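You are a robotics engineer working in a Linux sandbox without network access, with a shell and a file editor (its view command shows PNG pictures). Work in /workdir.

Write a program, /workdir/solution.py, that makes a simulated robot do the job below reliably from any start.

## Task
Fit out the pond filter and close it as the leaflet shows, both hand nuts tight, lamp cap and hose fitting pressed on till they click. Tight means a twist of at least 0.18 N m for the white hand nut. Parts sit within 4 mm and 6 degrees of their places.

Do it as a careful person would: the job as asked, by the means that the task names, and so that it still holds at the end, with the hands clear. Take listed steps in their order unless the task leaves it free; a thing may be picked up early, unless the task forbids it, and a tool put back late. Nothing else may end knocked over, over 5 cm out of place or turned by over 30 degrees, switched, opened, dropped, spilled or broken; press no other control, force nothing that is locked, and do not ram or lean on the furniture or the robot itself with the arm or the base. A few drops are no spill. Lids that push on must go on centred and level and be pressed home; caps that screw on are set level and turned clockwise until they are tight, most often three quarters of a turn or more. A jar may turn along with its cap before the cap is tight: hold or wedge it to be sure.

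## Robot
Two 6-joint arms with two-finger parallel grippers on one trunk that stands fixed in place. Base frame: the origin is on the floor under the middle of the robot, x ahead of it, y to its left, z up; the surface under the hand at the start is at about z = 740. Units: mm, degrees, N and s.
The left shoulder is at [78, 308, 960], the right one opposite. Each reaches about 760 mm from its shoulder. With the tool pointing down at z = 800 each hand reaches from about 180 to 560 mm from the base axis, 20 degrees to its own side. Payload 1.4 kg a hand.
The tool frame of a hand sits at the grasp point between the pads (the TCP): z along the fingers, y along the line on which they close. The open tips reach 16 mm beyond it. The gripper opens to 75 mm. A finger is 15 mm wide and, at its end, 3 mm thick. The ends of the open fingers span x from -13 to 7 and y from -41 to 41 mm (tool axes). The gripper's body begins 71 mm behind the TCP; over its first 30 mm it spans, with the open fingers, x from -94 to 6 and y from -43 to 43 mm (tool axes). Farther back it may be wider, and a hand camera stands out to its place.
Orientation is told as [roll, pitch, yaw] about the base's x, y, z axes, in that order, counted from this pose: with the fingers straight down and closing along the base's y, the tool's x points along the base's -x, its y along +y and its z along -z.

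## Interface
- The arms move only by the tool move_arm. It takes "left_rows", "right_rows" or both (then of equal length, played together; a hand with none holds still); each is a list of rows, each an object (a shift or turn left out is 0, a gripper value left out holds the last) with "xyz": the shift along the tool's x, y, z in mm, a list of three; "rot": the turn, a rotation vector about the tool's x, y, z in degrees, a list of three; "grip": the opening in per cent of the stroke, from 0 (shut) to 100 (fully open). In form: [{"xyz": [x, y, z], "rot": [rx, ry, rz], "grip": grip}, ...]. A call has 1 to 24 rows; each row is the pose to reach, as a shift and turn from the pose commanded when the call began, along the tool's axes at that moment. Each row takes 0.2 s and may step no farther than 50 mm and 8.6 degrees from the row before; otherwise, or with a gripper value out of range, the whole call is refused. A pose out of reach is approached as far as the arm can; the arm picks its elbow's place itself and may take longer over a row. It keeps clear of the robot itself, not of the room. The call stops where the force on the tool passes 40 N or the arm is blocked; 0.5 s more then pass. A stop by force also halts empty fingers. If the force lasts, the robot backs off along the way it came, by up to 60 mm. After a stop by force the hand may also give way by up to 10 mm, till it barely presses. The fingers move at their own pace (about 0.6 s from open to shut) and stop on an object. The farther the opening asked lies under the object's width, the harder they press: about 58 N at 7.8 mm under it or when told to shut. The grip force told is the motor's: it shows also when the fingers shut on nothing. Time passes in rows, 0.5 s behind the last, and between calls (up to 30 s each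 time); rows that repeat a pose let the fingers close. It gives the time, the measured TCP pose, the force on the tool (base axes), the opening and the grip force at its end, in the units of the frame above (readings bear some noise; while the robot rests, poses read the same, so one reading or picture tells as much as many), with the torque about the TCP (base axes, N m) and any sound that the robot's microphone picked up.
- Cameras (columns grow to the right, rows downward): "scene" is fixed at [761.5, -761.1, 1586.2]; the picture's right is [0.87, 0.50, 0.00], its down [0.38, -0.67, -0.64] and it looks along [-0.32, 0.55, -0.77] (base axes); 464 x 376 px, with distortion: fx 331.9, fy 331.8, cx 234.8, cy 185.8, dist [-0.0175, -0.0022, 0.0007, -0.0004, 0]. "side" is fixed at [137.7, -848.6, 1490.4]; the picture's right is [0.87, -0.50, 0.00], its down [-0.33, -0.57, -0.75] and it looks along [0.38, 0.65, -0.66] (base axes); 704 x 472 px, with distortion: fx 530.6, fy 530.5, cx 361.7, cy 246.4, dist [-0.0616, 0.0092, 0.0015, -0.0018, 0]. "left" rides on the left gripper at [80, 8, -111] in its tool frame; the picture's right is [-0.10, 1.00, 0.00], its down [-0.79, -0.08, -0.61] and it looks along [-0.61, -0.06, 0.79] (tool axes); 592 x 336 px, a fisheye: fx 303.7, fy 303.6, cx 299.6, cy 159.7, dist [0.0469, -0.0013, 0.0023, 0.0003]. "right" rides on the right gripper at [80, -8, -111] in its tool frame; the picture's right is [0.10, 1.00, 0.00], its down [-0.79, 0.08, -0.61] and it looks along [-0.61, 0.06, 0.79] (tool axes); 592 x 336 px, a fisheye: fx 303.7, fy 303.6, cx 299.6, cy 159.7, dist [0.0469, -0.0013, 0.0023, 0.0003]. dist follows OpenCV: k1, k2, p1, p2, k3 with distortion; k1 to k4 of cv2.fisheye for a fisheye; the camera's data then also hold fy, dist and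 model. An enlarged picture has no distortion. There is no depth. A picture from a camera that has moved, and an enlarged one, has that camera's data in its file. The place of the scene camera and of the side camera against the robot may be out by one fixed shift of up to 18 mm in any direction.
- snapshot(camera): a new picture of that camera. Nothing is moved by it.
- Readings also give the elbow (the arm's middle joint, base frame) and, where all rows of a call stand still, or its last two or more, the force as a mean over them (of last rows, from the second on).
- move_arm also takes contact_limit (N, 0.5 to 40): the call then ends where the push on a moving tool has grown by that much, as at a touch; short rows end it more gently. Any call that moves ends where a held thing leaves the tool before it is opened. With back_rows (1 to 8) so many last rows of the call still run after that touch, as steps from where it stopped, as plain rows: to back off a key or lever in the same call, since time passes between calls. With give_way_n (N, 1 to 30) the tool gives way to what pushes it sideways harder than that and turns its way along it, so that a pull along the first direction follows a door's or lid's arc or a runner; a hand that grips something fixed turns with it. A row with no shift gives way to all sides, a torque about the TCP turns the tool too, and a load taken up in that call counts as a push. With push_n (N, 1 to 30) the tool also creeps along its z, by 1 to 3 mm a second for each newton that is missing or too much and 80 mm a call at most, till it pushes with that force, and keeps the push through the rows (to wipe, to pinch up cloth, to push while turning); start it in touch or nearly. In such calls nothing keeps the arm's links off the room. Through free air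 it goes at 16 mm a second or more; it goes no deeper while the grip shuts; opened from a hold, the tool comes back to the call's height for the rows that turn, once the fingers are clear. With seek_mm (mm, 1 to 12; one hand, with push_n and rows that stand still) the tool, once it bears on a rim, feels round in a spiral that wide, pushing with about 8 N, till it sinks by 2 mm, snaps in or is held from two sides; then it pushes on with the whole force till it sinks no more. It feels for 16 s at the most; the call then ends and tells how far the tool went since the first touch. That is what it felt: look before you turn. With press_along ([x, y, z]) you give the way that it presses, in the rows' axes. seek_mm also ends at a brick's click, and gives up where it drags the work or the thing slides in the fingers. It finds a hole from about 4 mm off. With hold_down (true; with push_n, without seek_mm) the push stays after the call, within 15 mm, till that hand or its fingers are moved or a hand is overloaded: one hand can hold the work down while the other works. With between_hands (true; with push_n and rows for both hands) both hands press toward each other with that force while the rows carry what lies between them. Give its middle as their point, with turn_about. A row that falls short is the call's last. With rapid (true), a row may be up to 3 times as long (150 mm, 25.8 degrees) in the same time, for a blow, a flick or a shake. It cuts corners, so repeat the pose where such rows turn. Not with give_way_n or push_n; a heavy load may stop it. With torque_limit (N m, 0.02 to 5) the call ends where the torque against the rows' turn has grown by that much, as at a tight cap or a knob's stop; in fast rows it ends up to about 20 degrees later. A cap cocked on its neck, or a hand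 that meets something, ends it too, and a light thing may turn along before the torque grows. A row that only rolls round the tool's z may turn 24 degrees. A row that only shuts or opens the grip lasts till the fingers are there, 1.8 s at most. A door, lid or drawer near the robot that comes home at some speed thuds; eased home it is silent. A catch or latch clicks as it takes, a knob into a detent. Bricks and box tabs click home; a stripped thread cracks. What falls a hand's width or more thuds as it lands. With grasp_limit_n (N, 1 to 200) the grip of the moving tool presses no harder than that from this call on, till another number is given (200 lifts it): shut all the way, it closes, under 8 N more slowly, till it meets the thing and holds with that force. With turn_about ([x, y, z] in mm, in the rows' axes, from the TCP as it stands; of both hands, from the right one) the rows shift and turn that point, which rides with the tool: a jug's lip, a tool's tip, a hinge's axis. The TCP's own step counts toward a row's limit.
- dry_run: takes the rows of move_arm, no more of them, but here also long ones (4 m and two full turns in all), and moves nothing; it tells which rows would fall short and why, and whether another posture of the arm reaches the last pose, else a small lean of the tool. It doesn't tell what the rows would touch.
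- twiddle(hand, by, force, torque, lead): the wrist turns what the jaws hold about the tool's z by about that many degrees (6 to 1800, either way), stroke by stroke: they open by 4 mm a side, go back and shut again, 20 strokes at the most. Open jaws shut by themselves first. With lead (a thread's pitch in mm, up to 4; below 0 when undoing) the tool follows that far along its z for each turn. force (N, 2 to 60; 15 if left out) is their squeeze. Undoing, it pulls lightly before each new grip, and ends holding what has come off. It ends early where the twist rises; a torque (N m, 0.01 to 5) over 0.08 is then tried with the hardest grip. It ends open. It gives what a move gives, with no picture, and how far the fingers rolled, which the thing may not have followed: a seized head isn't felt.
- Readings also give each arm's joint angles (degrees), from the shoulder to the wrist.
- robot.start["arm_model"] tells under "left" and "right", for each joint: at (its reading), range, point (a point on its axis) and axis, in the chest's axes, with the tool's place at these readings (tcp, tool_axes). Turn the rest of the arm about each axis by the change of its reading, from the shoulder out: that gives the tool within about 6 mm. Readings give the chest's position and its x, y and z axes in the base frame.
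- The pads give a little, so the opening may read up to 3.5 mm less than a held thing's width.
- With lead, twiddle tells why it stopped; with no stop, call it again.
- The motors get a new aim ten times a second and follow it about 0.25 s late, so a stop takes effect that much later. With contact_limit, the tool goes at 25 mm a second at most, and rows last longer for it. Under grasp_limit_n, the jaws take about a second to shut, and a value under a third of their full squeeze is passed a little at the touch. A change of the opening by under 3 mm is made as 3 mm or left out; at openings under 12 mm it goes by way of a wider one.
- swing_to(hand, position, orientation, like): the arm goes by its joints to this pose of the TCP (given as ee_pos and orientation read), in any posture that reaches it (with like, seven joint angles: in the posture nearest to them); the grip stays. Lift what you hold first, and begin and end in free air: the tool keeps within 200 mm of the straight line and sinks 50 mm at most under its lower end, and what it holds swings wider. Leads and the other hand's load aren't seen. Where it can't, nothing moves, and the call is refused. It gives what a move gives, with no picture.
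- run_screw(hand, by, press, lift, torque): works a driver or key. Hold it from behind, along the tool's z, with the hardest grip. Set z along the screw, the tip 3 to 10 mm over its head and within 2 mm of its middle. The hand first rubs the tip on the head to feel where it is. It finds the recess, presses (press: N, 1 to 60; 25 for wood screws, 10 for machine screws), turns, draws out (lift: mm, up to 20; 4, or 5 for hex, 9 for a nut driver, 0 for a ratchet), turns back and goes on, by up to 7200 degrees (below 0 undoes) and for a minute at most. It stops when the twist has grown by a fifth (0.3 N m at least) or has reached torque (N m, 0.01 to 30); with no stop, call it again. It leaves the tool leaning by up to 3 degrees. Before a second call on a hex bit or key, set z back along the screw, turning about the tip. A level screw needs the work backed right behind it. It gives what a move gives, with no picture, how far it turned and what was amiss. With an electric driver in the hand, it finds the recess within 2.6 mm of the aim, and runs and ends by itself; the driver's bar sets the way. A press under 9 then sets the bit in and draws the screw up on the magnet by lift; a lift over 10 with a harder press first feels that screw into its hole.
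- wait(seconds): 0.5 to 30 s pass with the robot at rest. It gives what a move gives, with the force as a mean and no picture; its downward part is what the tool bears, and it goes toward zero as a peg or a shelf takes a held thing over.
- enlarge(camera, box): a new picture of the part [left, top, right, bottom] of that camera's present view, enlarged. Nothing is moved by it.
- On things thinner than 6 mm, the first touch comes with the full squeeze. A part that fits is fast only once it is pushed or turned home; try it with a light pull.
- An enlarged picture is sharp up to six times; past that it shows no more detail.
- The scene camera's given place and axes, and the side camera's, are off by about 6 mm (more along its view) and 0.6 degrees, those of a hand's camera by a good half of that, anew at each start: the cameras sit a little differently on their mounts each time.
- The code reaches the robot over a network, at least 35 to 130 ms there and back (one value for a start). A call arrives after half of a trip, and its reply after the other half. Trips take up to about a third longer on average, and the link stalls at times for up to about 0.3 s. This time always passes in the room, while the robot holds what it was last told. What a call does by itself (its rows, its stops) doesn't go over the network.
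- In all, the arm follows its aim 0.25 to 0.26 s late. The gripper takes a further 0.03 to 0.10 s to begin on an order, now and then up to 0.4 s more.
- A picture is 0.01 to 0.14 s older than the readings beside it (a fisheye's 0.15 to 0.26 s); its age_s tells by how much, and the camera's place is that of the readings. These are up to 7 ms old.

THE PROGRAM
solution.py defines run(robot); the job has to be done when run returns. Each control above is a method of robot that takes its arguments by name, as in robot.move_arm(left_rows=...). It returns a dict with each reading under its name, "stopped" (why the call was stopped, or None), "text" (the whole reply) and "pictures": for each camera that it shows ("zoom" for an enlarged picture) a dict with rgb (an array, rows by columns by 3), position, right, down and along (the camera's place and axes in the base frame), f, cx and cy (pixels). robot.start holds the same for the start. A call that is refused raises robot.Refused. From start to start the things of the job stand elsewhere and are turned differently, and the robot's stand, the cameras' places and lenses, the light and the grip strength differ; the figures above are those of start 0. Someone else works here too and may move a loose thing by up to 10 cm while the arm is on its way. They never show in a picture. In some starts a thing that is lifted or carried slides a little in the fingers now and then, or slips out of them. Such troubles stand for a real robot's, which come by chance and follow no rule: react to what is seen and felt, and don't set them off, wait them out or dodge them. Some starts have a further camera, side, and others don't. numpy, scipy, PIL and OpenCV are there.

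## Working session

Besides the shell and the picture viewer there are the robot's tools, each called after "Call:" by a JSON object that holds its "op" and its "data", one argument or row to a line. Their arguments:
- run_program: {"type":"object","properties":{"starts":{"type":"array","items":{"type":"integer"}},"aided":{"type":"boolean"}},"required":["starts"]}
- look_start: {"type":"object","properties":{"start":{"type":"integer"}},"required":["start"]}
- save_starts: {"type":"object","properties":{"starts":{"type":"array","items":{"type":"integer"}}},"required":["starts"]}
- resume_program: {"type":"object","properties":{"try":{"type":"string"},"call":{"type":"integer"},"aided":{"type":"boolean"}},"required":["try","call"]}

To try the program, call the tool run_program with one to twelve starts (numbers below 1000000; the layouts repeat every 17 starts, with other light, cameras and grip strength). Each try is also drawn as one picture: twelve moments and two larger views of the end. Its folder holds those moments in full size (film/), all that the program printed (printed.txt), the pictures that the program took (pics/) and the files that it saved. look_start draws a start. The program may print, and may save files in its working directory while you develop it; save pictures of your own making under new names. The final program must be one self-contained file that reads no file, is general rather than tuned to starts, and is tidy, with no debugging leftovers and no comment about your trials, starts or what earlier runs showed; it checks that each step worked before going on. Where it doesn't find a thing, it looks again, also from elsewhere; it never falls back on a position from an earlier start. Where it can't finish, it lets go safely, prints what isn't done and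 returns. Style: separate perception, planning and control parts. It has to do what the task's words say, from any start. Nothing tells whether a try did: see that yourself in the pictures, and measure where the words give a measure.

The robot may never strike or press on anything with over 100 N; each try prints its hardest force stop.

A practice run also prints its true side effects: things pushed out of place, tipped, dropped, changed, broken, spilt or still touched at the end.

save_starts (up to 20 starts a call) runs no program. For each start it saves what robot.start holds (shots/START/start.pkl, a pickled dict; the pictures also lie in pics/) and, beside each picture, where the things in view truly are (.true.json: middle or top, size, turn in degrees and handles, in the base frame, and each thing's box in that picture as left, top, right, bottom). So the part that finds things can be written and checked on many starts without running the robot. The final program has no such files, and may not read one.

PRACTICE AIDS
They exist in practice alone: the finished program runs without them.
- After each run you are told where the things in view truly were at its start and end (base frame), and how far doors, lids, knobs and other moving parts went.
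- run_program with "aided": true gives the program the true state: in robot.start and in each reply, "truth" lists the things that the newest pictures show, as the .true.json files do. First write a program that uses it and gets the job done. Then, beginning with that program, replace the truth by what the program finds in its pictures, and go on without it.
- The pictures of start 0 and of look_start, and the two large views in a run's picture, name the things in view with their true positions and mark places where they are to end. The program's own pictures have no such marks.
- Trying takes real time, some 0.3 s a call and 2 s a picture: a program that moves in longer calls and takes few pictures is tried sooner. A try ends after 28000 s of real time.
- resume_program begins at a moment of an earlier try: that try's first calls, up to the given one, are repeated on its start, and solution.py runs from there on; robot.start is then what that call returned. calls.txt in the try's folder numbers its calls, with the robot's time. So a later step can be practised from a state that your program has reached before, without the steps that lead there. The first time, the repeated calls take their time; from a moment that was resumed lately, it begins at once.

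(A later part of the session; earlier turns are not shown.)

```bash
cd /workdir; cat src/h_plan.py
```

```text
# ======================================================================================
# Planning: free space and paths
# ======================================================================================

JOINT_ROOM = 3.5 * DEG


class Space:
    """Tells how far an arm, with what it carries, keeps clear of everything else."""

    FAR, ARM_GAP, TRUNK_GAP = 40.0, 15.0, 4.0

    def __init__(self, world, limb, opening=None, without=(), loaded=True, alone=False):
        self.limb, self.chain = limb, limb.chain
        self.balls = hand_balls(round(limb.opening if opening is None else opening))
        self.bodies = [(TRUNK, np.eye(4))]
        for thing in world.things.values():
            if thing.holder is limb and loaded:
                cloud = apply(thing.unknown.value, thing.shape.cloud)
                self.balls = np.vstack([self.balls, np.c_[cloud, np.ones(len(cloud))]])
            elif thing.known and thing.holder is not limb and thing not in without:
                self.bodies.append((thing.shape, thing.frame))
        self.other_arm = [] if alone else world.other(limb).bodies()

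    def clearance(self, postures):
        """The least gap in each posture. The robot keeps off its trunk by its readings, so these count as well."""
        true = np.reshape(postures, (-1, 6))
        told = self.chain.tool(true + self.limb.angles - self.limb.true_angles())
        hand = self.balls[:, :3] @ told[:, :3, :3].swapaxes(1, 2) + told[:, None, :3, 3]
        gaps = self.gaps(true)
        near = hand[..., 0].min(1) < TRUNK.high[0] + self.FAR
        if near.any():
            to_trunk = TRUNK.distance(hand[near].reshape(-1, 3)).reshape(near.sum(), -1) - self.balls[:, 3]
            gaps[near] = np.minimum(gaps[near], to_trunk.min(1) - self.TRUNK_GAP)
        return gaps.reshape(np.shape(postures)[:-1])

    def gaps(self, postures):
        frames = self.chain.frames(postures)
        groups = {6: self.balls, **LINK_BALLS}
        radii = np.tile(np.concatenate([balls[:, 3] for balls in groups.values()]), len(frames))
        centres = np.concatenate([balls[:, :3] @ frames[:, k, :3, :3].swapaxes(1, 2) + frames[:, k, None, :3, 3]
                                  for k, balls in groups.items()], axis=1).reshape(-1, 3)
        gaps = np.full(len(centres), self.FAR)
        reach = (radii + self.FAR + self.ARM_GAP)[:, None]
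        lows, highs = (centres - reach).T.copy(), (centres + reach).T.copy()
        for number, (shape, frame) in enumerate(self.other_arm + self.bodies):
            corners = apply(frame, shape.corners)
            near = np.ones(len(centres), bool)
            for axis in range(3):
                near &= (lows[axis] < corners[:, axis].max()) & (highs[axis] > corners[:, axis].min())
            if near.any():
                distances = shape.distance(apply(inverse(frame), centres[near])) - radii[near]
                gaps[near] = np.minimum(gaps[near], distances - self.ARM_GAP * (number < len(self.other_arm)))
        return gaps.reshape(len(frames), -1).min(1)

    def travel(self, starts, ends):
        """About how far the parts of the arm move between postures."""
        return np.linalg.norm((np.asarray(ends) - starts) * (520, 480, 420, 330, 260, 170), axis=-1)

    def path(self, goal, wanted):
        """Postures that lead from the present one to the goal through free air, or None."""
        ends = np.array([self.limb.true_angles(), goal])
        at_ends = np.minimum(self.clearance(ends) - 1.5, wanted)

        def is_free(start, end):
            postures = np.linspace(start, end, int(self.travel(start, end) / 14) + 2)
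            needed = (at_ends + 0.25 * np.maximum(self.travel(ends, postures[:, None]) - 10, 0)).min(1)
            return (self.clearance(postures) > np.minimum(needed, wanted)).all()

        if is_free(*ends):
            return [goal]
        nodes = np.vstack([self.raised(ends[0]), self.raised(ends[1]), roaming_postures(self.limb)[:150]])
        nodes = np.vstack([ends, nodes[self.clearance(nodes) > 0.7 * wanted]])
        lengths = self.travel(nodes[:, None], nodes) + 40
        checked = set()
        for _ in range(250):
            route = cheapest_route(lengths)
            if route is None:
                return None
            for a, b in zip(route, route[1:]):
                if (a, b) not in checked and not is_free(nodes[a], nodes[b]):
                    lengths[a, b] = lengths[b, a] = np.inf
                    break
                checked.add((a, b))
            else:
                return list(nodes[route[1:]])
        return None

    def raised(self, posture):
        """Postures above the given one and drawn back from it."""
        tool = self.chain.tool(posture)
        inward = unit((self.chain.base - tool[:3, 3]) * (1, 1, 0))
        tools = [shifted(tool, up * Z + back * inward) for up in (25, 60, 110, 170, 230) for back in (0, 40, 110)]
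        lifted = [posture - np.array([0, shoulder, 0, wrist, 0, 0]) * DEG for shoulder in (6, 14, 25) for wrist in (0, -12)]
        postures = np.vstack([self.chain.solve(np.array(tools)), lifted])
        return postures[self.limb.room(postures) > JOINT_ROOM]


def cheapest_route(costs):
    """The nodes from node 0 to node 1, or None."""
    totals, before = dijkstra(costs, indices=0, return_predecessors=True)
    route = [1]
    while np.isfinite(totals[1]) and route[0] != 0:
        route.insert(0, before[route[0]])
    return route if route[0] == 0 else None


@functools.lru_cache(maxsize=2)
def roaming_postures(limb):
    """Postures spread over the air above the table, to pass through or to look from."""
    rng, tools = np.random.default_rng(1), []
    for _ in range(9000):
        place = rng.uniform((190, -560, 880), (680, 560, 1130))
        outward = np.arctan2(*(place - limb.chain.base)[1::-1])
        tools.append(tool_pose(place, outward + rng.uniform(-95, 95) * DEG, rng.uniform(-25, 55) * DEG))
    postures = limb.chain.solve(np.array(tools))
    return postures[(limb.chain.room(postures) > 9 * DEG) & (abs(postures[:, 0]) < 75 * DEG)]


def viewpoint(world, limb, points, hidden=(), keep_off=(), unlike=(), distance=260.0):
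    """A posture from which the hand's camera sees the points well, and not along the directions given."""
    postures = np.vstack([limb.true_angles(), roaming_postures(limb)])
    cameras = limb.chain.tool(postures) @ limb.mount.value
    middle = np.mean(points, axis=0)
    rays = middle - cameras[:, :3, 3]
    right, down, along = np.einsum("na,nab->bn", unit(rays), cameras[:, :3, :3])
    space = Space(world, limb)
    space.other_arm += keep_off
    costs = (2 * np.log(np.linalg.norm(rays, axis=1) / distance) ** 2 + space.travel(postures[0], postures) / 2500
             + 1.5 * right ** 2 + 3 * (down + 0.15) ** 2 + 2 * (unit(rays)[:, 2] + 0.7) ** 2
             + sum(2.5 * np.maximum(unit(rays) @ unit(way), 0.1) ** 2 + (unit(rays) @ unit(way)) ** 2 for way in unlike))
    costs[(along < 0.5) | (abs(right) > 0.65) | (abs(down) > 0.4)] = np.inf
    some = np.argsort(costs)[:400]
    some = some[np.isfinite(costs[some]) & (space.clearance(postures[some]) > 30)][:50]
    bodies = [(thing.shape, thing.frame) for thing in world.things.values() if thing.known and thing not in hidden]
    bodies += world.other(limb).bodies()
    for k in some:
        rays = points - cameras[k, :3, 3]
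        own = [(limb.bodies()[0][0], cameras[k] @ inverse(limb.mount.value))]
        depth = cast(own + bodies, cameras[k, :3, 3], unit(rays))[0]
        costs[k] += 5 * np.mean(depth < np.linalg.norm(rays, axis=1) - 4)
    return postures[some[np.argsort(costs[some])[:4]]]


# ======================================================================================
# Planning: grasps and transfers
# ======================================================================================

GAP, LEAST_GAP, SWIVEL_ROOM = 5, 3, 30

Grasp = collections.namedtuple("Grasp", "tool width cost")

# How a hand comes at a thing: the share of the usual clearance that it keeps, the gap at each open
# finger, and how far it is turned out of line with the thing. Later styles are for cramped places.
Style = collections.namedtuple("Style", "reserve gap swivel")
STYLES = [Style(1, GAP, 0), Style(0.6, LEAST_GAP, 0)]
STYLES += [Style(0.6, 4, swivel * DEG) for size in (15, 30, 45) for swivel in both(size)]
Leg = collections.namedtuple("Leg", "limb grasp tool destination style", defaults=STYLES[:1])


class Station:
    """Where a thing can be taken or left, in its holder's frame, and how far it goes straight up to be free.

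    Gates are the heights over the station at which the thing enters a narrow place, each with the
    play that there is along x and y. Push is the force with which the fingers seat it.
    Care weighs against a slanted hand.
    """

    def __init__(self, holder, local, lift=45.0, gates=(), push=0.0, care=1.0, clicks=False):
        self.holder, self.local, self.lift, self.gates = holder, local, lift, gates
        self.push, self.care, self.clicks = push, care, clicks

    @property
    def frame(self):
        return self.holder.frame @ self.local if self.holder else self.local


@functools.lru_cache(maxsize=None)
def grasps_of(part):
    """The hand's poses, in the part's frame, in which nothing but the pads touches the part."""
    result = []
    for hold in part.holds:
        balls = hand_balls(hold.width + 6)
        for tilt in np.arange(-180, 180, 7.5) * DEG if hold.frame[2, 2] > 0.9 else [0.0]:
            for retreat in np.clip((0, 1.5, 3, 5), hold.retreat, None):
                tool = hold.frame @ tool_pose((0, 0, 0), 0, tilt) @ pose(-PAD_MIDDLE - retreat * Z)
                if (part.shape.distance(apply(tool, balls[:, :3])) - balls[:, 3]).min() > 2:
                    result.append(Grasp(tool, hold.width, hold.cost + retreat / 4))
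                    break
    return result


def grasp_on(thing):
    """The grasp in which a thing is held now."""
    return Grasp(inverse(thing.unknown.value), thing.width, 0)


def strain(limb, postures, tools, care, least_room):
    """How awkward postures are for exact work; infinite where the arm can't take them."""
    room = limb.room(postures)
    lean = np.arccos(np.clip(-tools[..., 2, 2], -1, 1))
    costs = care * (lean / (32 * DEG)) ** 2 + (postures[..., 4] / (55 * DEG)) ** 2 + np.maximum(0, 1.5 - room / (10 * DEG))
    return np.where(room > least_room, costs + 0.3 * (postures[..., 5] / (100 * DEG)) ** 2, np.inf)


def swivelled(tools, angle):
    """Hand poses turned about the vertical through their pads."""
    result = tools @ pose(PAD_MIDDLE)
    result[..., :3, :3] = rotation(Z * angle) @ result[..., :3, :3]
    return result @ pose(-PAD_MIDDLE)


def opening_for(width, style):
    return min(width + 2 * style.gap + round(SWIVEL_ROOM * abs(style.swivel)), STROKE - 1)


class Access:
    """What each grasp costs an arm at a station. Until it is checked, only the arm's reach and the table count."""

    def __init__(self, world, limb, thing, station, grasps, style):
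        self.world, self.limb, self.station, self.style = world, limb, station, style
        self.thing, self.ignored = thing, [] if style.swivel else [thing]
        self.widths = np.array([grasp.width for grasp in grasps])
        tools = station.frame @ thing.part.twins @ np.array([grasp.tool for grasp in grasps])[:, None]
        self.tools = swivelled(tools, style.swivel)
        self.all_costs = self.reach(0) + 0.3 * self.reach(station.lift)
        balls = np.array([hand_balls(opening_for(width, style)).T for width in self.widths])
        lowest = (self.tools[..., 2, :3] @ balls[:, :3] - balls[:, None, 3]).min(-1) + self.tools[..., 2, 3]
        self.all_costs[lowest < TABLE_Z + 3.5 * style.reserve - 2] = np.inf
        self.expected = 3 * np.maximum(0, 1 - (lowest - TABLE_Z) / 9)
        self.checked = False

    def lifted(self, tools, height):
        return tools + np.multiply.outer(height, pose(Z) - np.eye(4))

    def reach(self, height):
        tools = self.lifted(self.tools, height)
        return strain(self.limb, self.limb.chain.solve(tools), tools, self.station.care, JOINT_ROOM * self.style.reserve)

    @property
    def costs(self):
        return (self.all_costs + self.expected * (not self.checked)).min(1)

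    def tool(self, number):
        return self.tools[number, self.all_costs[number].argmin()]

    def check(self):
        self.checked = True
        self.all_costs[self.all_costs > self.all_costs.min() + 20] = np.inf
        self.weigh_clearance(True, np.zeros(1), 0)
        self.all_costs[self.all_costs.argsort(1).argsort(1) >= 7] = np.inf
        for opened in (True, False):
            self.weigh_clearance(opened, np.linspace(0, self.station.lift, int(self.station.lift / 14) + 2), 1)

    def weigh_clearance(self, opened, heights, weight):
        needed = self.style.reserve * (3.5 + 4 * heights / heights.max(initial=1)) - 2
        for width in set(self.widths):
            chosen = np.isfinite(self.all_costs) & (self.widths == width)[:, None]
            if chosen.any():
                opening, ignored = (opening_for(width, self.style), self.ignored) if opened else (width, [self.thing])
                space = Space(self.world, self.limb, opening, ignored, loaded=False, alone=True)
                gaps = space.clearance(self.limb.chain.solve(self.lifted(self.tools[chosen][:, None], heights)))
                tight = 1.5 * np.maximum(0, 1 - gaps.min(1) / 9) + np.maximum(0, 1 - gaps[:, -1] / 20)
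                self.all_costs[chosen] += np.where((gaps > needed).all(1), weight * tight, np.inf)


def free_spots(world, thing, rest_numbers):
    """Stations on the table, away from its edges and from other things."""
    table, shape = world.things["table"], thing.shape
    half = TABLE_SIZE / 2 - 45
    places = apply(table.frame, np.mgrid[-half[0]:half[0]:15, -half[1]:half[1]:15, 0:1].reshape(3, -1).T)
    bodies = [(other.shape, other.frame) for other in world.things.values()
              if other.known and other not in (thing, table)] + [(TRUNK, np.eye(4))]

    def room(points):
        edge = (TABLE_SIZE / 2 - abs(apply(inverse(table.frame), points)[:, :2])).min(1)
        return np.min([edge] + [body.distance(apply(inverse(frame), points)) for body, frame in bodies], axis=0)

    reaches = np.array([np.linalg.norm((places - limb.chain.base)[:, :2], axis=1) for limb in world.limbs.values()])
    rooms = np.minimum(room(places + 10 * Z), room(places + 100 * Z))
    stations = []
    for reach in (reaches.max(0), *reaches):
        merits = np.minimum(rooms, shape.radius + 35) - abs(reach - 360) / 8
        for _ in range(5):
            place = places[merits.argmax()]
            merits[np.linalg.norm(places - place, axis=1) < 60] = -np.inf
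            for rest in (shape.rests[number] for number in rest_numbers):
                centred = shifted(rest, -apply(rest, shape.centre) * (1, 1, 0))
                for yaw in thing.part.distinct_yaws(rest, 30):
                    frame = upright(place, yaw) @ centred
                    if room(apply(frame, shape.cloud)).min() > 18:
                        stations.append(Station(None, frame))
    return stations


def first_leg(world, thing, source, target, extra, style, fickleness):
    """The first move of the cheapest way from source to target, if need be with rests between. Or None.

    Fickleness adds chance to the costs, so that a way that has failed is not tried again and again.
    """
    grasps = grasps_of(thing.part)
    limbs = list(world.limbs.values())
    if thing.holder in limbs:
        grasps = [grasp_on(thing)] + grasps
    own_costs = np.tile([grasp.cost + 5.0 for grasp in grasps], len(limbs))
    stations, accesses, best = [source, target], [], (np.inf, None)
    lying = abs(source.frame[2, 2] - 1) > 0.1
    for widen in (list, lambda: [*extra, *free_spots(world, thing, range(min(2, len(thing.shape.rests)) if lying else 1))]):
        stations += widen()
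        accesses += [[Access(world, limb, thing, station, grasps, style if station is source else style._replace(swivel=0))
                      for limb in limbs] for station in stations[len(accesses):]]
        for access in accesses[0] if thing.holder in limbs else ():
            access.checked, access.all_costs[:] = True, np.inf
            access.all_costs[0, 0] = 0 if access.limb is thing.holder else np.inf
        for _ in range(200):
            costs = np.array([np.concatenate([access.costs for access in row]) for row in accesses])
            costs += np.random.default_rng(fickleness).uniform(0, 2 * fickleness, costs.shape)
            legs = np.array([(costs + row + own_costs).min(1) for row in costs])
            route = cheapest_route(legs)
            if route is None:
                break
            choices = [(costs[a] + costs[b] + own_costs).argmin() for a, b in zip(route, route[1:])]
            needed = [accesses[k][choice // len(grasps)] for choice, *pair in zip(choices, route, route[1:]) for k in pair]
            if all(access.checked for access in needed):
                number = choices[0] % len(grasps)
                best = (legs[route[:-1], route[1:]].sum(),
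                        Leg(needed[0].limb, grasps[number], needed[0].tool(number), stations[route[1]], style))
                thing.route = [(limbs[c // len(grasps)].name, stations[k].frame[:3, 3].round(),
                                round(np.degrees(np.arccos(-accesses[k][c // len(grasps)].tool(c % len(grasps))[2, 2]))))
                               for c, k in zip(choices, route[1:])], round(best[0], 1)
                break
            for access in needed:
                if not access.checked:
                    access.check()
        if best[0] < 11:
            break
    return best[1]


def next_leg(world, thing, source, target, setbacks=0):
    """The first move toward the target, with the hand in line with the thing if it can get there so. Or None."""
    extra = spare_stations(world.things, thing.name)
    styles = [style for style in STYLES if not style.swivel or not (source.holder or thing.holder)]
    legs = (first_leg(world, thing, source, target, extra, style, max(0, setbacks - 1)) for style in styles)
    return next(filter(None, legs), None)


def screwing_leg(world, nut, station):
    """The arm and the grasp for turning a nut on its stud, and how far that arm can swing to either side.

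    The hand heads away from its shoulder. There the big joints hardly move, so their friction hides no twist.
    """
    swings, options = np.arange(0, 91, 10) * DEG, []
    for limb, grasp in itertools.product(world.limbs.values(), grasps_of(nut.part)):
        if abs(grasp.tool[1, 1] - 1) > 1e-3 or grasp.tool[2, 2] > -0.6:
            continue
        outward = np.arctan2(*(station.frame[:3, 3] - limb.chain.base)[1::-1])
        tools = np.array([[upright(station.frame[:3, 3], outward + yaw) @ grasp.tool for yaw in both(swing)]
                          for swing in swings])
        postures = limb.chain.solve(tools)
        good = np.isfinite(strain(limb, postures, tools, 0, JOINT_ROOM))
        if good[:3].all():
            good &= Space(world, limb, grasp.width + 2 * GAP, [nut], alone=True).clearance(postures) > 3
            reach = swings[np.cumprod(good.all(1)).sum() - 1] * good[0].all()
            cost = grasp.cost + strain(limb, postures[0, 0], tools[0, 0], 3, 0) + 1 / (reach + 1e-3)
            options.append((cost, Leg(limb, grasp, tools[0, 0], station), reach))
    return min(options, key=lambda option: option[0], default=(0, None, 0))[1:]
```

```bash
cd /workdir; cat src/f_map.py src/c_robot.py; sed -n 1,200p src/c_things.py
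```

```text
# ======================================================================================
# Perception: the map
# ======================================================================================

MODEL_NOISE = spread(0.15, 0.05)


class Thing:
    """One thing of the job. Its pose is kept relative to its holder: a limb, a thing or none."""

    def __init__(self, name, part, kalman):
        self.name, self.part, self.shape = name, part, part.shape
        self.unknown = kalman.add(np.eye(4), np.zeros((6, 6)))
        self.holder, self.placed, self.width, self.seen_at = None, False, 0.0, -np.inf

    @property
    def known(self):
        return self.placed and (self.holder.known if isinstance(self.holder, Thing) else True)

    def rides_on(self, other):
        return self.holder is other or (isinstance(self.holder, Thing) and self.holder.rides_on(other))

    def estimate(self):
        return self.holder.estimate() @ self.unknown.estimate() if self.holder else self.unknown.estimate()

    @property
    def frame(self):
        return self.holder.frame @ self.unknown.value if self.holder else self.unknown.value


def in_fingers(thing, lengths, angles):
    """Covariance of a held thing, from standard deviations at the pads, along the tool's axes."""
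    to_thing = adjoint(inverse(thing.unknown.value) @ pose(PAD_MIDDLE))
    return to_thing @ spread(lengths, angles) @ to_thing.T


def merit_of(picture, shape, fit, others):
    """The support of a fit's edges, less if the colours between them are wrong."""
    return fit.support * min(1, agreement(picture, shape, fit.frame, others)[0] / 0.6)


class Map:
    """All that is known about the things, the arms and the latest pictures."""

    def __init__(self, start, parts):
        self.filter = Filter()
        self.limbs = {name: Limb(name, start, self.filter) for name in ("left", "right")}
        self.things = {name: Thing(name, part, self.filter) for name, part in parts.items()}
        self.cameras = collections.deque(self.filter.add(np.eye(4), np.zeros((6, 6))) for _ in range(14))
        self.picture_count = 0

    def other(self, limb):
        return next(other for other in self.limbs.values() if other is not limb)

    def picture(self, limb, data):
        """Takes in a picture that the limb has just taken. It can be used until fourteen more have come."""
        picture = Picture(data)
        self.cameras.rotate()
        self.picture_count += 1
        picture.camera, picture.limb = self.cameras[0], limb
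        self.filter.assign(picture.camera, limb.estimate() @ limb.mount.estimate())
        picture.hand = limb.bodies()[0][0]
        picture.robot = [(TRUNK, np.eye(4))] + self.other(limb).bodies()
        picture.balance(self.bodies(picture))
        return picture

    def bodies(self, picture, without=None, riders=True):
        result = [(thing.shape, thing.frame) for thing in self.things.values()
                  if thing.known and thing is not without and (riders or not thing.rides_on(without))]
        if not self.things["table"].known:
            result.append((BARE_TABLE, np.eye(4)))
        result.append((picture.hand, picture.frame @ inverse(picture.limb.mount.value)))
        return result + picture.robot

    def whole(self, thing):
        """The shape of a thing together with all that rides on it."""
        shape = thing.shape
        for rider in self.things.values():
            if rider.placed and rider.rides_on(thing):
                shape = shape.joined(rider.shape, inverse(thing.frame) @ rider.frame)
        return shape

    def put(self, thing, frame, covariance, holder=None):
        self.filter.assign(thing.unknown, Estimate(frame))
        self.filter.loosen(thing.unknown.span, covariance)
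        thing.holder, thing.placed = holder, True

    def hand_over(self, thing, holder, covariance):
        estimate = holder.estimate().inverse() @ thing.estimate() if holder else thing.estimate()
        self.filter.assign(thing.unknown, estimate)
        self.filter.loosen(thing.unknown.span, covariance)
        thing.holder = holder

    def clamp(self, thing, limb, tool):
        """Gives a thing to a hand whose fingers have shut on it: they centre it and square it up."""
        free = np.array([1, 0, 1, 0, 1, 0])
        held = limb.estimate().inverse() @ thing.estimate() @ Estimate(tool)
        held = Estimate(nudged(np.eye(4), step_between(np.eye(4), held.frame) * free), held.slopes * free[:, None])
        self.filter.assign(thing.unknown, held @ Estimate(inverse(tool)))
        thing.holder = limb
        self.filter.loosen(thing.unknown.span, in_fingers(thing, (0.8, 0.4, 0.8), (0.7, 1.0, 0.7)))

    def take_in(self, thing, estimate, fit):
        thing.seen_at = self.picture_count
        self.filter.update(estimate, fit.information, fit.gradient, MODEL_NOISE)

    def pin(self, estimate, frame, covariance):
        """Takes in that an estimate lies near a frame, as a touch tells."""
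        gradient = np.linalg.solve(self.filter.doubt(estimate) + covariance, step_between(estimate.frame, frame))
        self.filter.update(estimate, np.linalg.inv(covariance), gradient, np.zeros((6, 6)))

    def observe(self, picture, thing, shape=None, least=0.55):
        """Fits a thing in a picture and, if the edges bear the fit out, corrects the map by it."""
        estimate = picture.camera.estimate().inverse() @ thing.estimate()
        others = self.bodies(picture, thing, riders=shape is None or shape is thing.shape)
        fit = Fit(picture, shape or thing.shape, thing.frame, self.filter.doubt(estimate) + MODEL_NOISE, others)
        if fit.support > least:
            self.take_in(thing, estimate, fit)
        return fit

    def track(self, picture, thing, usual, unusual, alert=0.85, least=0.55):
        """Observes a thing that has moved by the usual covariance or, if that fits badly, by the unusual one.

        Tells whether it was found; None if too little of it shows.
        """
        estimate = picture.camera.estimate().inverse() @ thing.estimate()
        others, prior = self.bodies(picture, thing), self.filter.doubt(estimate) + MODEL_NOISE
        if agreement(picture, thing.shape, thing.frame, others)[1] < 500:
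            return None

        def attempt(moved):
            fit = Fit(picture, thing.shape, thing.frame, prior + moved, others)
            return merit_of(picture, thing.shape, fit, others), fit, moved

        best = attempt(usual)
        if best[1].count == 0:
            return None
        if best[0] < alert and unusual is not None:
            other = attempt(unusual)
            best = other if other[0] > max(best[0] + 0.06 + 12 / (other[1].count + 1), 0.65) else best
        merit, fit, moved = best
        note("track", picture, thing, fit, merit, moved is unusual)
        if merit > least:
            self.filter.loosen(thing.unknown.span, moved)
            self.take_in(thing, estimate, fit)
        return bool(merit > least)

    def relocate(self, picture, thing, guesses, covariance):
        """Moves a thing on the map to the guess that a picture bears out best. Tells whether one is borne out."""
        others = self.bodies(picture, thing)
        fits = [Fit(picture, thing.shape, guess, covariance + MODEL_NOISE, others) for guess in guesses]
        merits = [merit_of(picture, thing.shape, fit, others) * min(1, fit.count / 60) for fit in fits]
        note("relocate", np.round(merits, 2), step_between(thing.frame, fits[np.argmax(merits)].frame))
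        if max(merits) < 0.58:
            return False
        thing.unknown.value = thing.unknown.value @ inverse(thing.frame) @ fits[np.argmax(merits)].frame
        return bool(self.track(picture, thing, covariance, None))

    def observe_in(self, pictures, thing, shape=None):
        """Observes a thing in several pictures, beginning with the one that shows most of it."""
        areas = [agreement(picture, thing.shape, thing.frame, self.bodies(picture, thing))[1] for picture in pictures]
        return [self.observe(pictures[k], thing, shape) for k in np.argsort(areas)[::-1][:6] if areas[k] > 150]

    def observe_fingers(self, picture):
        """Finds out how the camera sits on its hand."""
        estimate = picture.limb.mount.estimate().inverse()
        fit = Fit(picture, picture.hand, picture.frame @ estimate.frame, self.filter.doubt(estimate) + MODEL_NOISE, [])
        if fit.support > 0.85:
            self.filter.update(estimate, fit.information / 4, fit.gradient, MODEL_NOISE)
        return fit.support > 0.85


# The finger's profile in the tool's axes: z, thickness, and x of its slanted edge.
FINGER = ((16, 2, -5), (13, 2.5, -8), (0, 4.5, -19), (-16, 8.2, -34), (-34, 16, -46), (-50, 22.7, -75), (-62, 24, -94))
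FINGER_BACK = 7.0
STROKE, HARDEST_GRIP = 75.0, 200
HAND_WEIGHT_AT = (-40, 0, -130)
PAD_MIDDLE, FINGERTIP = np.array([-2.0, 0.0, 6.0]), np.array([0.0, 0.0, 16.0])


@functools.lru_cache(maxsize=64)
def hand_shape(opening):
    solids = [Box((-94, 9), both(42), (-95, -62), "hand", sharp=False),
              Round(29, (-200, -95), "hand", at(-44), sharp=False),
              Box((-15, 68), both(9), (-128, -118), "hand", sharp=False),
              Box((68, 102), both(22), (-138, -100), "hand", sharp=False)]
    for side in (-1, 1):
        rings = []
        for z, thickness, front in FINGER:
            back, inner = min(FINGER_BACK, 21.6 - z), side * (opening / 2 + 0.1)
            rings.append(np.array([(back, inner, z), (back, inner + side * thickness, z),
                                   (front, inner + side * thickness, z), (front, inner + side * 1.2 * (z < 0), z)]))
        for lower, upper in zip(rings, rings[1:]):
            lines = [(lower[1], upper[1]), (lower[3], upper[3])] if upper[0, 2] > -60 else []
            tip = [(lower[0], lower[1]), (lower[0], lower[3])] if lower is rings[0] else []
            solids.append(Solid(np.vstack([lower, upper]), "hand", lines + tip))
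        solids.append(Box((-94, 9), (side * opening / 2, side * (opening / 2 + 25)), (-74, -60), "hand", sharp=False))
    return Shape(solids)


@functools.lru_cache(maxsize=64)
def hand_balls(opening):
    """Rows of a centre and a radius, in the tool's axes, that together fill the hand."""
    balls = [(x, y, -80, 16) for x in (-80, -56, -32, -6) for y in (-28, 0, 28)]
    balls += [(-44, 0, z, 31) for z in (-108, -135)] + [(-80, 0, -102, 18)]
    balls += [(87, y, -120, 17) for y in both(7)] + [(x, 0, -122, 11) for x in (0, 20, 40, 60)]
    levels, thicknesses, fronts = np.array(FINGER[::-1], float).T
    for z, count in ((14.5, 3), (9, 4), (2, 5), (-6, 5), (-16, 5), (-27, 4), (-40, 4), (-59, 5)):
        radius = np.interp(z, levels, thicknesses) / 2 + 0.3
        for x in np.linspace(np.interp(z, levels, fronts) + radius, FINGER_BACK - radius + 0.5, count):
            balls += [(x, y, z, radius) for y in both(opening / 2 + radius)]
    for x, out, z in ((-43, 13.5, -34), (-58, 17, -43), (-73, 20, -52), (-91, 22, -63), (5, 13.5, -34), (5, 22, -58),
                      (5, 22, -70)):
        balls += [(x, y, z, 3.5) for y in both(opening / 2 + out)]
    return np.array(balls, float)


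def rod(start, end, radius, material):
    way = np.subtract(end, start)
    across = unit(np.cross(way, Y))
    frame = pose(start, np.column_stack([across, np.cross(unit(way), across), unit(way)]))
    return Round(radius, (0, np.linalg.norm(way)), material, frame, sharp=False)


# By the number of the joint that carries them: the arm's links as seen, and balls that fill them.
LINK_SHAPES = {1: Shape([rod((0, 0, -30), (0, 0, 300), 38, "any")]),
               2: Shape([rod((-20, 0, 55), (275, 0, 60), 36, "any")]),
               3: Shape([rod((-10, 0, 0), (60, 0, 0), 34, "hand"), rod((74, 0, -30), (74, 0, 98), 34, "hand")])}
LINK_BALLS = {1: np.array([(0, 0, z, 48) for z in (140, 200, 264)], float),
              2: np.array([(x, 0, 60, 42) for x in (20, 65, 110, 155, 200, 245)], float),
              3: np.array([(74, 0, 0, 42), (74, 0, 68, 45)], float)}
TRUNK = Shape([Box((-100, 162), both(420), (793, 857), "hand", sharp=False),
               Round(45, (857, 1700), "hand", sharp=False)]
              + [Round(55, (857, 1000), "hand", at(60, y), sharp=False) for y in both(300)])

TABLE_Z, TABLE_SIZE = 740.0, np.array([712.0, 1218.0])
FLOOR, RIM, LID_TOP, THREAD_TOP, STUD_TOP = 8.0, 108.4, 113.4, 121.0, 128.0
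STUD_X, INLET_X, OUTLET_X, ROW_Y = 142.0, -95.0, 84.0, 45.0
DIVIDER_XS = (-64.0, 41.0)
PAD_XS = (-44.5, -11.5, 21.5)
ALONG_X = rotation(Y * 90 * DEG)


def tank_shape():
    solids = [Box(both(125), both(75), (5.2, FLOOR), "tank"),
              Round(13.6, (125, 151), "black", pose((0, 0, 31.2), ALONG_X))]
    marks = [Box(both(75.1), (-75.1, -75), zs, material) for zs, material in (((32, 62), "label"), ((62, 82), "any"))]
    marks += [Round(10.5, (FLOOR, 21.2), "grey", at(OUTLET_X))]
    marks += [Round(radii, zs, "grey", at(INLET_X, y))
              for radii, zs in ((4.05, (FLOOR, 34.6)), ((4.05, 1.85), (34.6, 40.4))) for y in (-ROW_Y, 0, ROW_Y)]
    for side in (-1, 1):
        solids += [Box(both(125), (70 * side, 75 * side), (5.2, 108), "tank"),
                   Box((120 * side, 125 * side), both(75), (5.2, 108), "tank"),
                   Blunt(both(155.9), (72 * side, 78.9 * side), (102.7, 109.2), "tank"),
                   Blunt((122 * side, 155.9 * side), both(78.9), (102.7, 109.2), "tank"),
                   Round(4, (109.2, 127.7), "steel", at(STUD_X * side))]
        ribs = [(x + 4 * way, 1.65, 96) for x in DIVIDER_XS for way in (-1, 1)] + [(-28, 2.6, 80), (5, 2.6, 80)]
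        marks += [Box((x - half, x + half), (64.1 * side, 72 * side), (FLOOR, top), "tank") for x, half, top in ribs]
        marks += [Round(23.9, (FLOOR, 20), "tank", at(OUTLET_X, ROW_Y * side)), mouth(21.4, 20, at(OUTLET_X, ROW_Y * side))]
    return Shape(solids, marks)


def lid_shape():
    return Shape([Box(both(156), both(79), (0, 5), "lid"),
                  Box(both(45), both(7.3), (5, 28.5), "lid"),
                  Round(15, (5, 12.2), "yellow", at(INLET_X)),
                  Round(16, (5, 16), "purple", at(OUTLET_X))],
                 [mouth(10.5, 12.2, at(INLET_X)), mouth(12.5, 16, at(OUTLET_X))]
                 + [mouth(5, 5, at(x)) for x in both(STUD_X)])


def divider_shape(colour, slits):
    return Shape([Box(both(2), both(68.8), (0, 87.8), colour)],
                 [Box(both(2.1), both(52), slits, "any", sharp=False)])


def pad_shape(colour):
    return Shape([Box(both(12.7), both(68), (0, 3.5), "dark"),
                  Box(both(12.8), both(67.8), (3.5, 68.4), colour),
                  Box(both(4.8), both(68.2), (68.4, 72), "dark"),
                  Box(both(4.7), both(19.6), (72, 93), colour + " tab")])


def brush_shape():
    return Shape([Round(19, (0, 3), "black"), Round(18.6, (3, 65), "black", sharp=False), Round(15, (65, 68), "black"),
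                  Round(11, (68, 70), "dark"), Round(7.55, (70, 90.7), "white"), Round((7.55, 6.4), (90.7, 92), "white")])


def cartridge_shape(colour):
    return Shape([Round(21, (0, 8.3), colour), Round(20.7, (8.3, 62), "any", sharp=False),
                  Round(21, (62, 67), colour), Round(8, (67, 90.6), colour)])


def standpipe_shape():
    return Shape([Round(14.9, (0, 87.3), "pipe")], [mouth(10.8, 87.3)])


def lamp_shape():
    return Shape([Round(7, (0, 81.6), "glass"), Round(12, (81.6, 105), "white")])


def nut_shape():
    angles = np.linspace(-22.5, 22.5, 7) * DEG
    radii, ways = 14.25 + 0.75 * np.cos(8 * angles), turns(Z, angles)[:, :, 0]
    rings = [(radii - inset)[:, None] * ways + z * Z for inset, z in ((0, 6), (0, 17), (1.45, 18.5))]
    lobe = Solid(np.vstack(rings + [6 * Z, 18.5 * Z]), "white", [pair for ring in rings for pair in zip(ring, ring[1:])])
    lobes = [lobe.moved(upright((0, 0, 0), yaw)) for yaw in np.arange(0, 360, 45) * DEG]
    return Shape([Round(8.4, (0, 6), "any")] + lobes, [mouth(4.1, 18.5)])


def cap_shape():
    return Shape([Round(19.9, (0, 30), "purple"), Round((19.9, 17.9), (30, 32), "purple")])


def fitting_shape():
    barbs = [Round((11.7, 10.4), zs, "yellow") for zs in ((26.2, 33.2), (33.2, 40.2), (40.2, 48))]
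    return Shape([Round(10, (0, 12), "yellow"), Round(17, (12, 18), "yellow"), Round(10.6, (18, 26.2), "yellow")] + barbs,
                 [mouth(7.2, 0), mouth(7, 48)])


def rack_shape():
    rails = [Box((x + 2.7 * side, x + 10 * side), both(49.8), (7.7, 29.7), "rack") for x in both(22) for side in (-1, 1)]
    return Shape([Box(both(36), (-128, 72), (0, 7.7), "rack"), Round(12.8, (7.7, 33.4), "rack", at(0, -110))] + rails)


def leaflet_shape():
    board = pose((0, 0, 3), rotation(Y * 30 * DEG))
    return Shape([Box((0, 188), both(208.5), (0, 3), "label"), Box((0, 3), both(208.5), (0, 301), "label", board)],
                 [Box((-0.1, 0), both(199), (10, 268), "any", board, sharp=False)])


def table_shape():
    """The table, with its origin on the middle of its top, its two posts and the fence to its left."""
    posts = [Box((295, 356), (545 * side, 609 * side), (0, 1200), "any", sharp=False) for side in (-1, 1)]
    fence = Box((-900, 900), (680, 720), (-700, 1200), "any", sharp=False)
    return Shape([Box(*map(both, TABLE_SIZE / 2), (-30, 0), "wood"), fence] + posts)


BARE_TABLE = Shape([Box((190, 800), both(500), (TABLE_Z - 30, TABLE_Z), "wood", sharp=False)])


# Where the fingers may close on a part: along the y of a frame. With the part's width there, a cost,
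# and how much nearer to their tips than the middle of the pads they take it.
Hold = collections.namedtuple("Hold", "frame width cost retreat", defaults=[0])


class Part:
    """A kind of thing. Its symmetry is the number of turns about its z that leave it the same (0: any)."""

    def __init__(self, shape, symmetry=1, holds=(), squeeze=40, weight=0.4, yaws=None):
        self.weight = weight
        self.shape, self.symmetry, self.holds, self.squeeze, self.yaws = shape, symmetry, holds, squeeze, yaws
        self.twins = np.array([upright((0, 0, 0), yaw) for yaw in np.arange(0, 360, 360 / (symmetry or 24)) * DEG])

    @property
    def rest_numbers(self):
        """Which of its shape's rests it may be found in."""
        return range(len(self.shape.rests) if self.holds else 1)

    def has_heading(self, frame):
        return self.symmetry > 0 or abs(frame[2, 2]) < 0.9

    def distinct_yaws(self, rest, step=10):
        if self.yaws is not None or not self.has_heading(rest):
            return np.zeros(1) if self.yaws is None else self.yaws
        return np.arange(0, 360 / (self.symmetry if abs(rest[2, 2]) > 0.9 else 1), step) * DEG


def on_axis(*rows):
    return [Hold(pose(Z * z), *rest) for z, *rest in rows]


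def job_parts():
    """The things of the job, in the order in which they are best searched for."""
    across = 90 * DEG
    tab = [Hold(upright((0, 0, 85), across), 10, 0), Hold(pose((0, 0, 85)), 40, 1.5)]
    edge = [Hold(upright((0, y, 78), across), 4, abs(y) / 25) for y in (-30, 0, 30)]
    handle = [Hold(upright((x, 0, 19), yaw), 15, abs(x) / 12) for x in (-18, 0, 18) for yaw in (0, np.pi)]
    cage = on_axis((82, 16, 0), (52, 42, 1.5))
    ends = [Hold(pose((0, 0, 24), rotation(X * across)), 48, 2, 4.5)]
    brush = Part(brush_shape(), 0, on_axis((83, 15, 0)))
    nut = Part(nut_shape(), 8, [Hold(upright((0, 0, z), yaw * DEG), 30, cost + yaw / 30)
                                for z, cost in ((15.5, 0), (18, 0.7)) for yaw in (0, 22.5)])
    return {"table": Part(table_shape()), "tank": Part(tank_shape()), "lid": Part(lid_shape(), 1, handle, 58, 2.2),
            "leaflet": Part(leaflet_shape(), yaws=np.arange(-25, 26, 5) * DEG),
            **{colour + " pad": Part(pad_shape(colour), 2, tab) for colour in ("blue", "red", "green")},
            **{colour + " cartridge": Part(cartridge_shape(colour), 0, cage) for colour in ("orange", "purple")},
            "rack": Part(rack_shape()), "yellow divider": Part(divider_shape("yellow", (6, 42)), 2, edge),
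            "white divider": Part(divider_shape("white", (44, 80)), 2, edge),
            "lamp": Part(lamp_shape(), 0, on_axis((104.5, 24, 0))),
            "brush 1": brush, "brush 2": brush, "brush 3": brush,
            "standpipe": Part(standpipe_shape(), 0, on_axis((78, 30, 0), (55, 30, 1), (33, 30, 1), (10, 30, 1))),
            "lamp cap": Part(cap_shape(), 0, on_axis((20, 40, 0), (13, 40, 0.5))),
            "hose fitting": Part(fitting_shape(), 0, on_axis((33, 23, 0), (39, 23, 0, 4.5), (15, 34, 1), (4, 20, 1)) + ends),
            "nut 1": nut, "nut 2": nut}


IN_RACK = {"yellow divider": (-22, 0, 7.7), "white divider": (22, 0, 7.7), "lamp": (0, -110, 7.7)}
```

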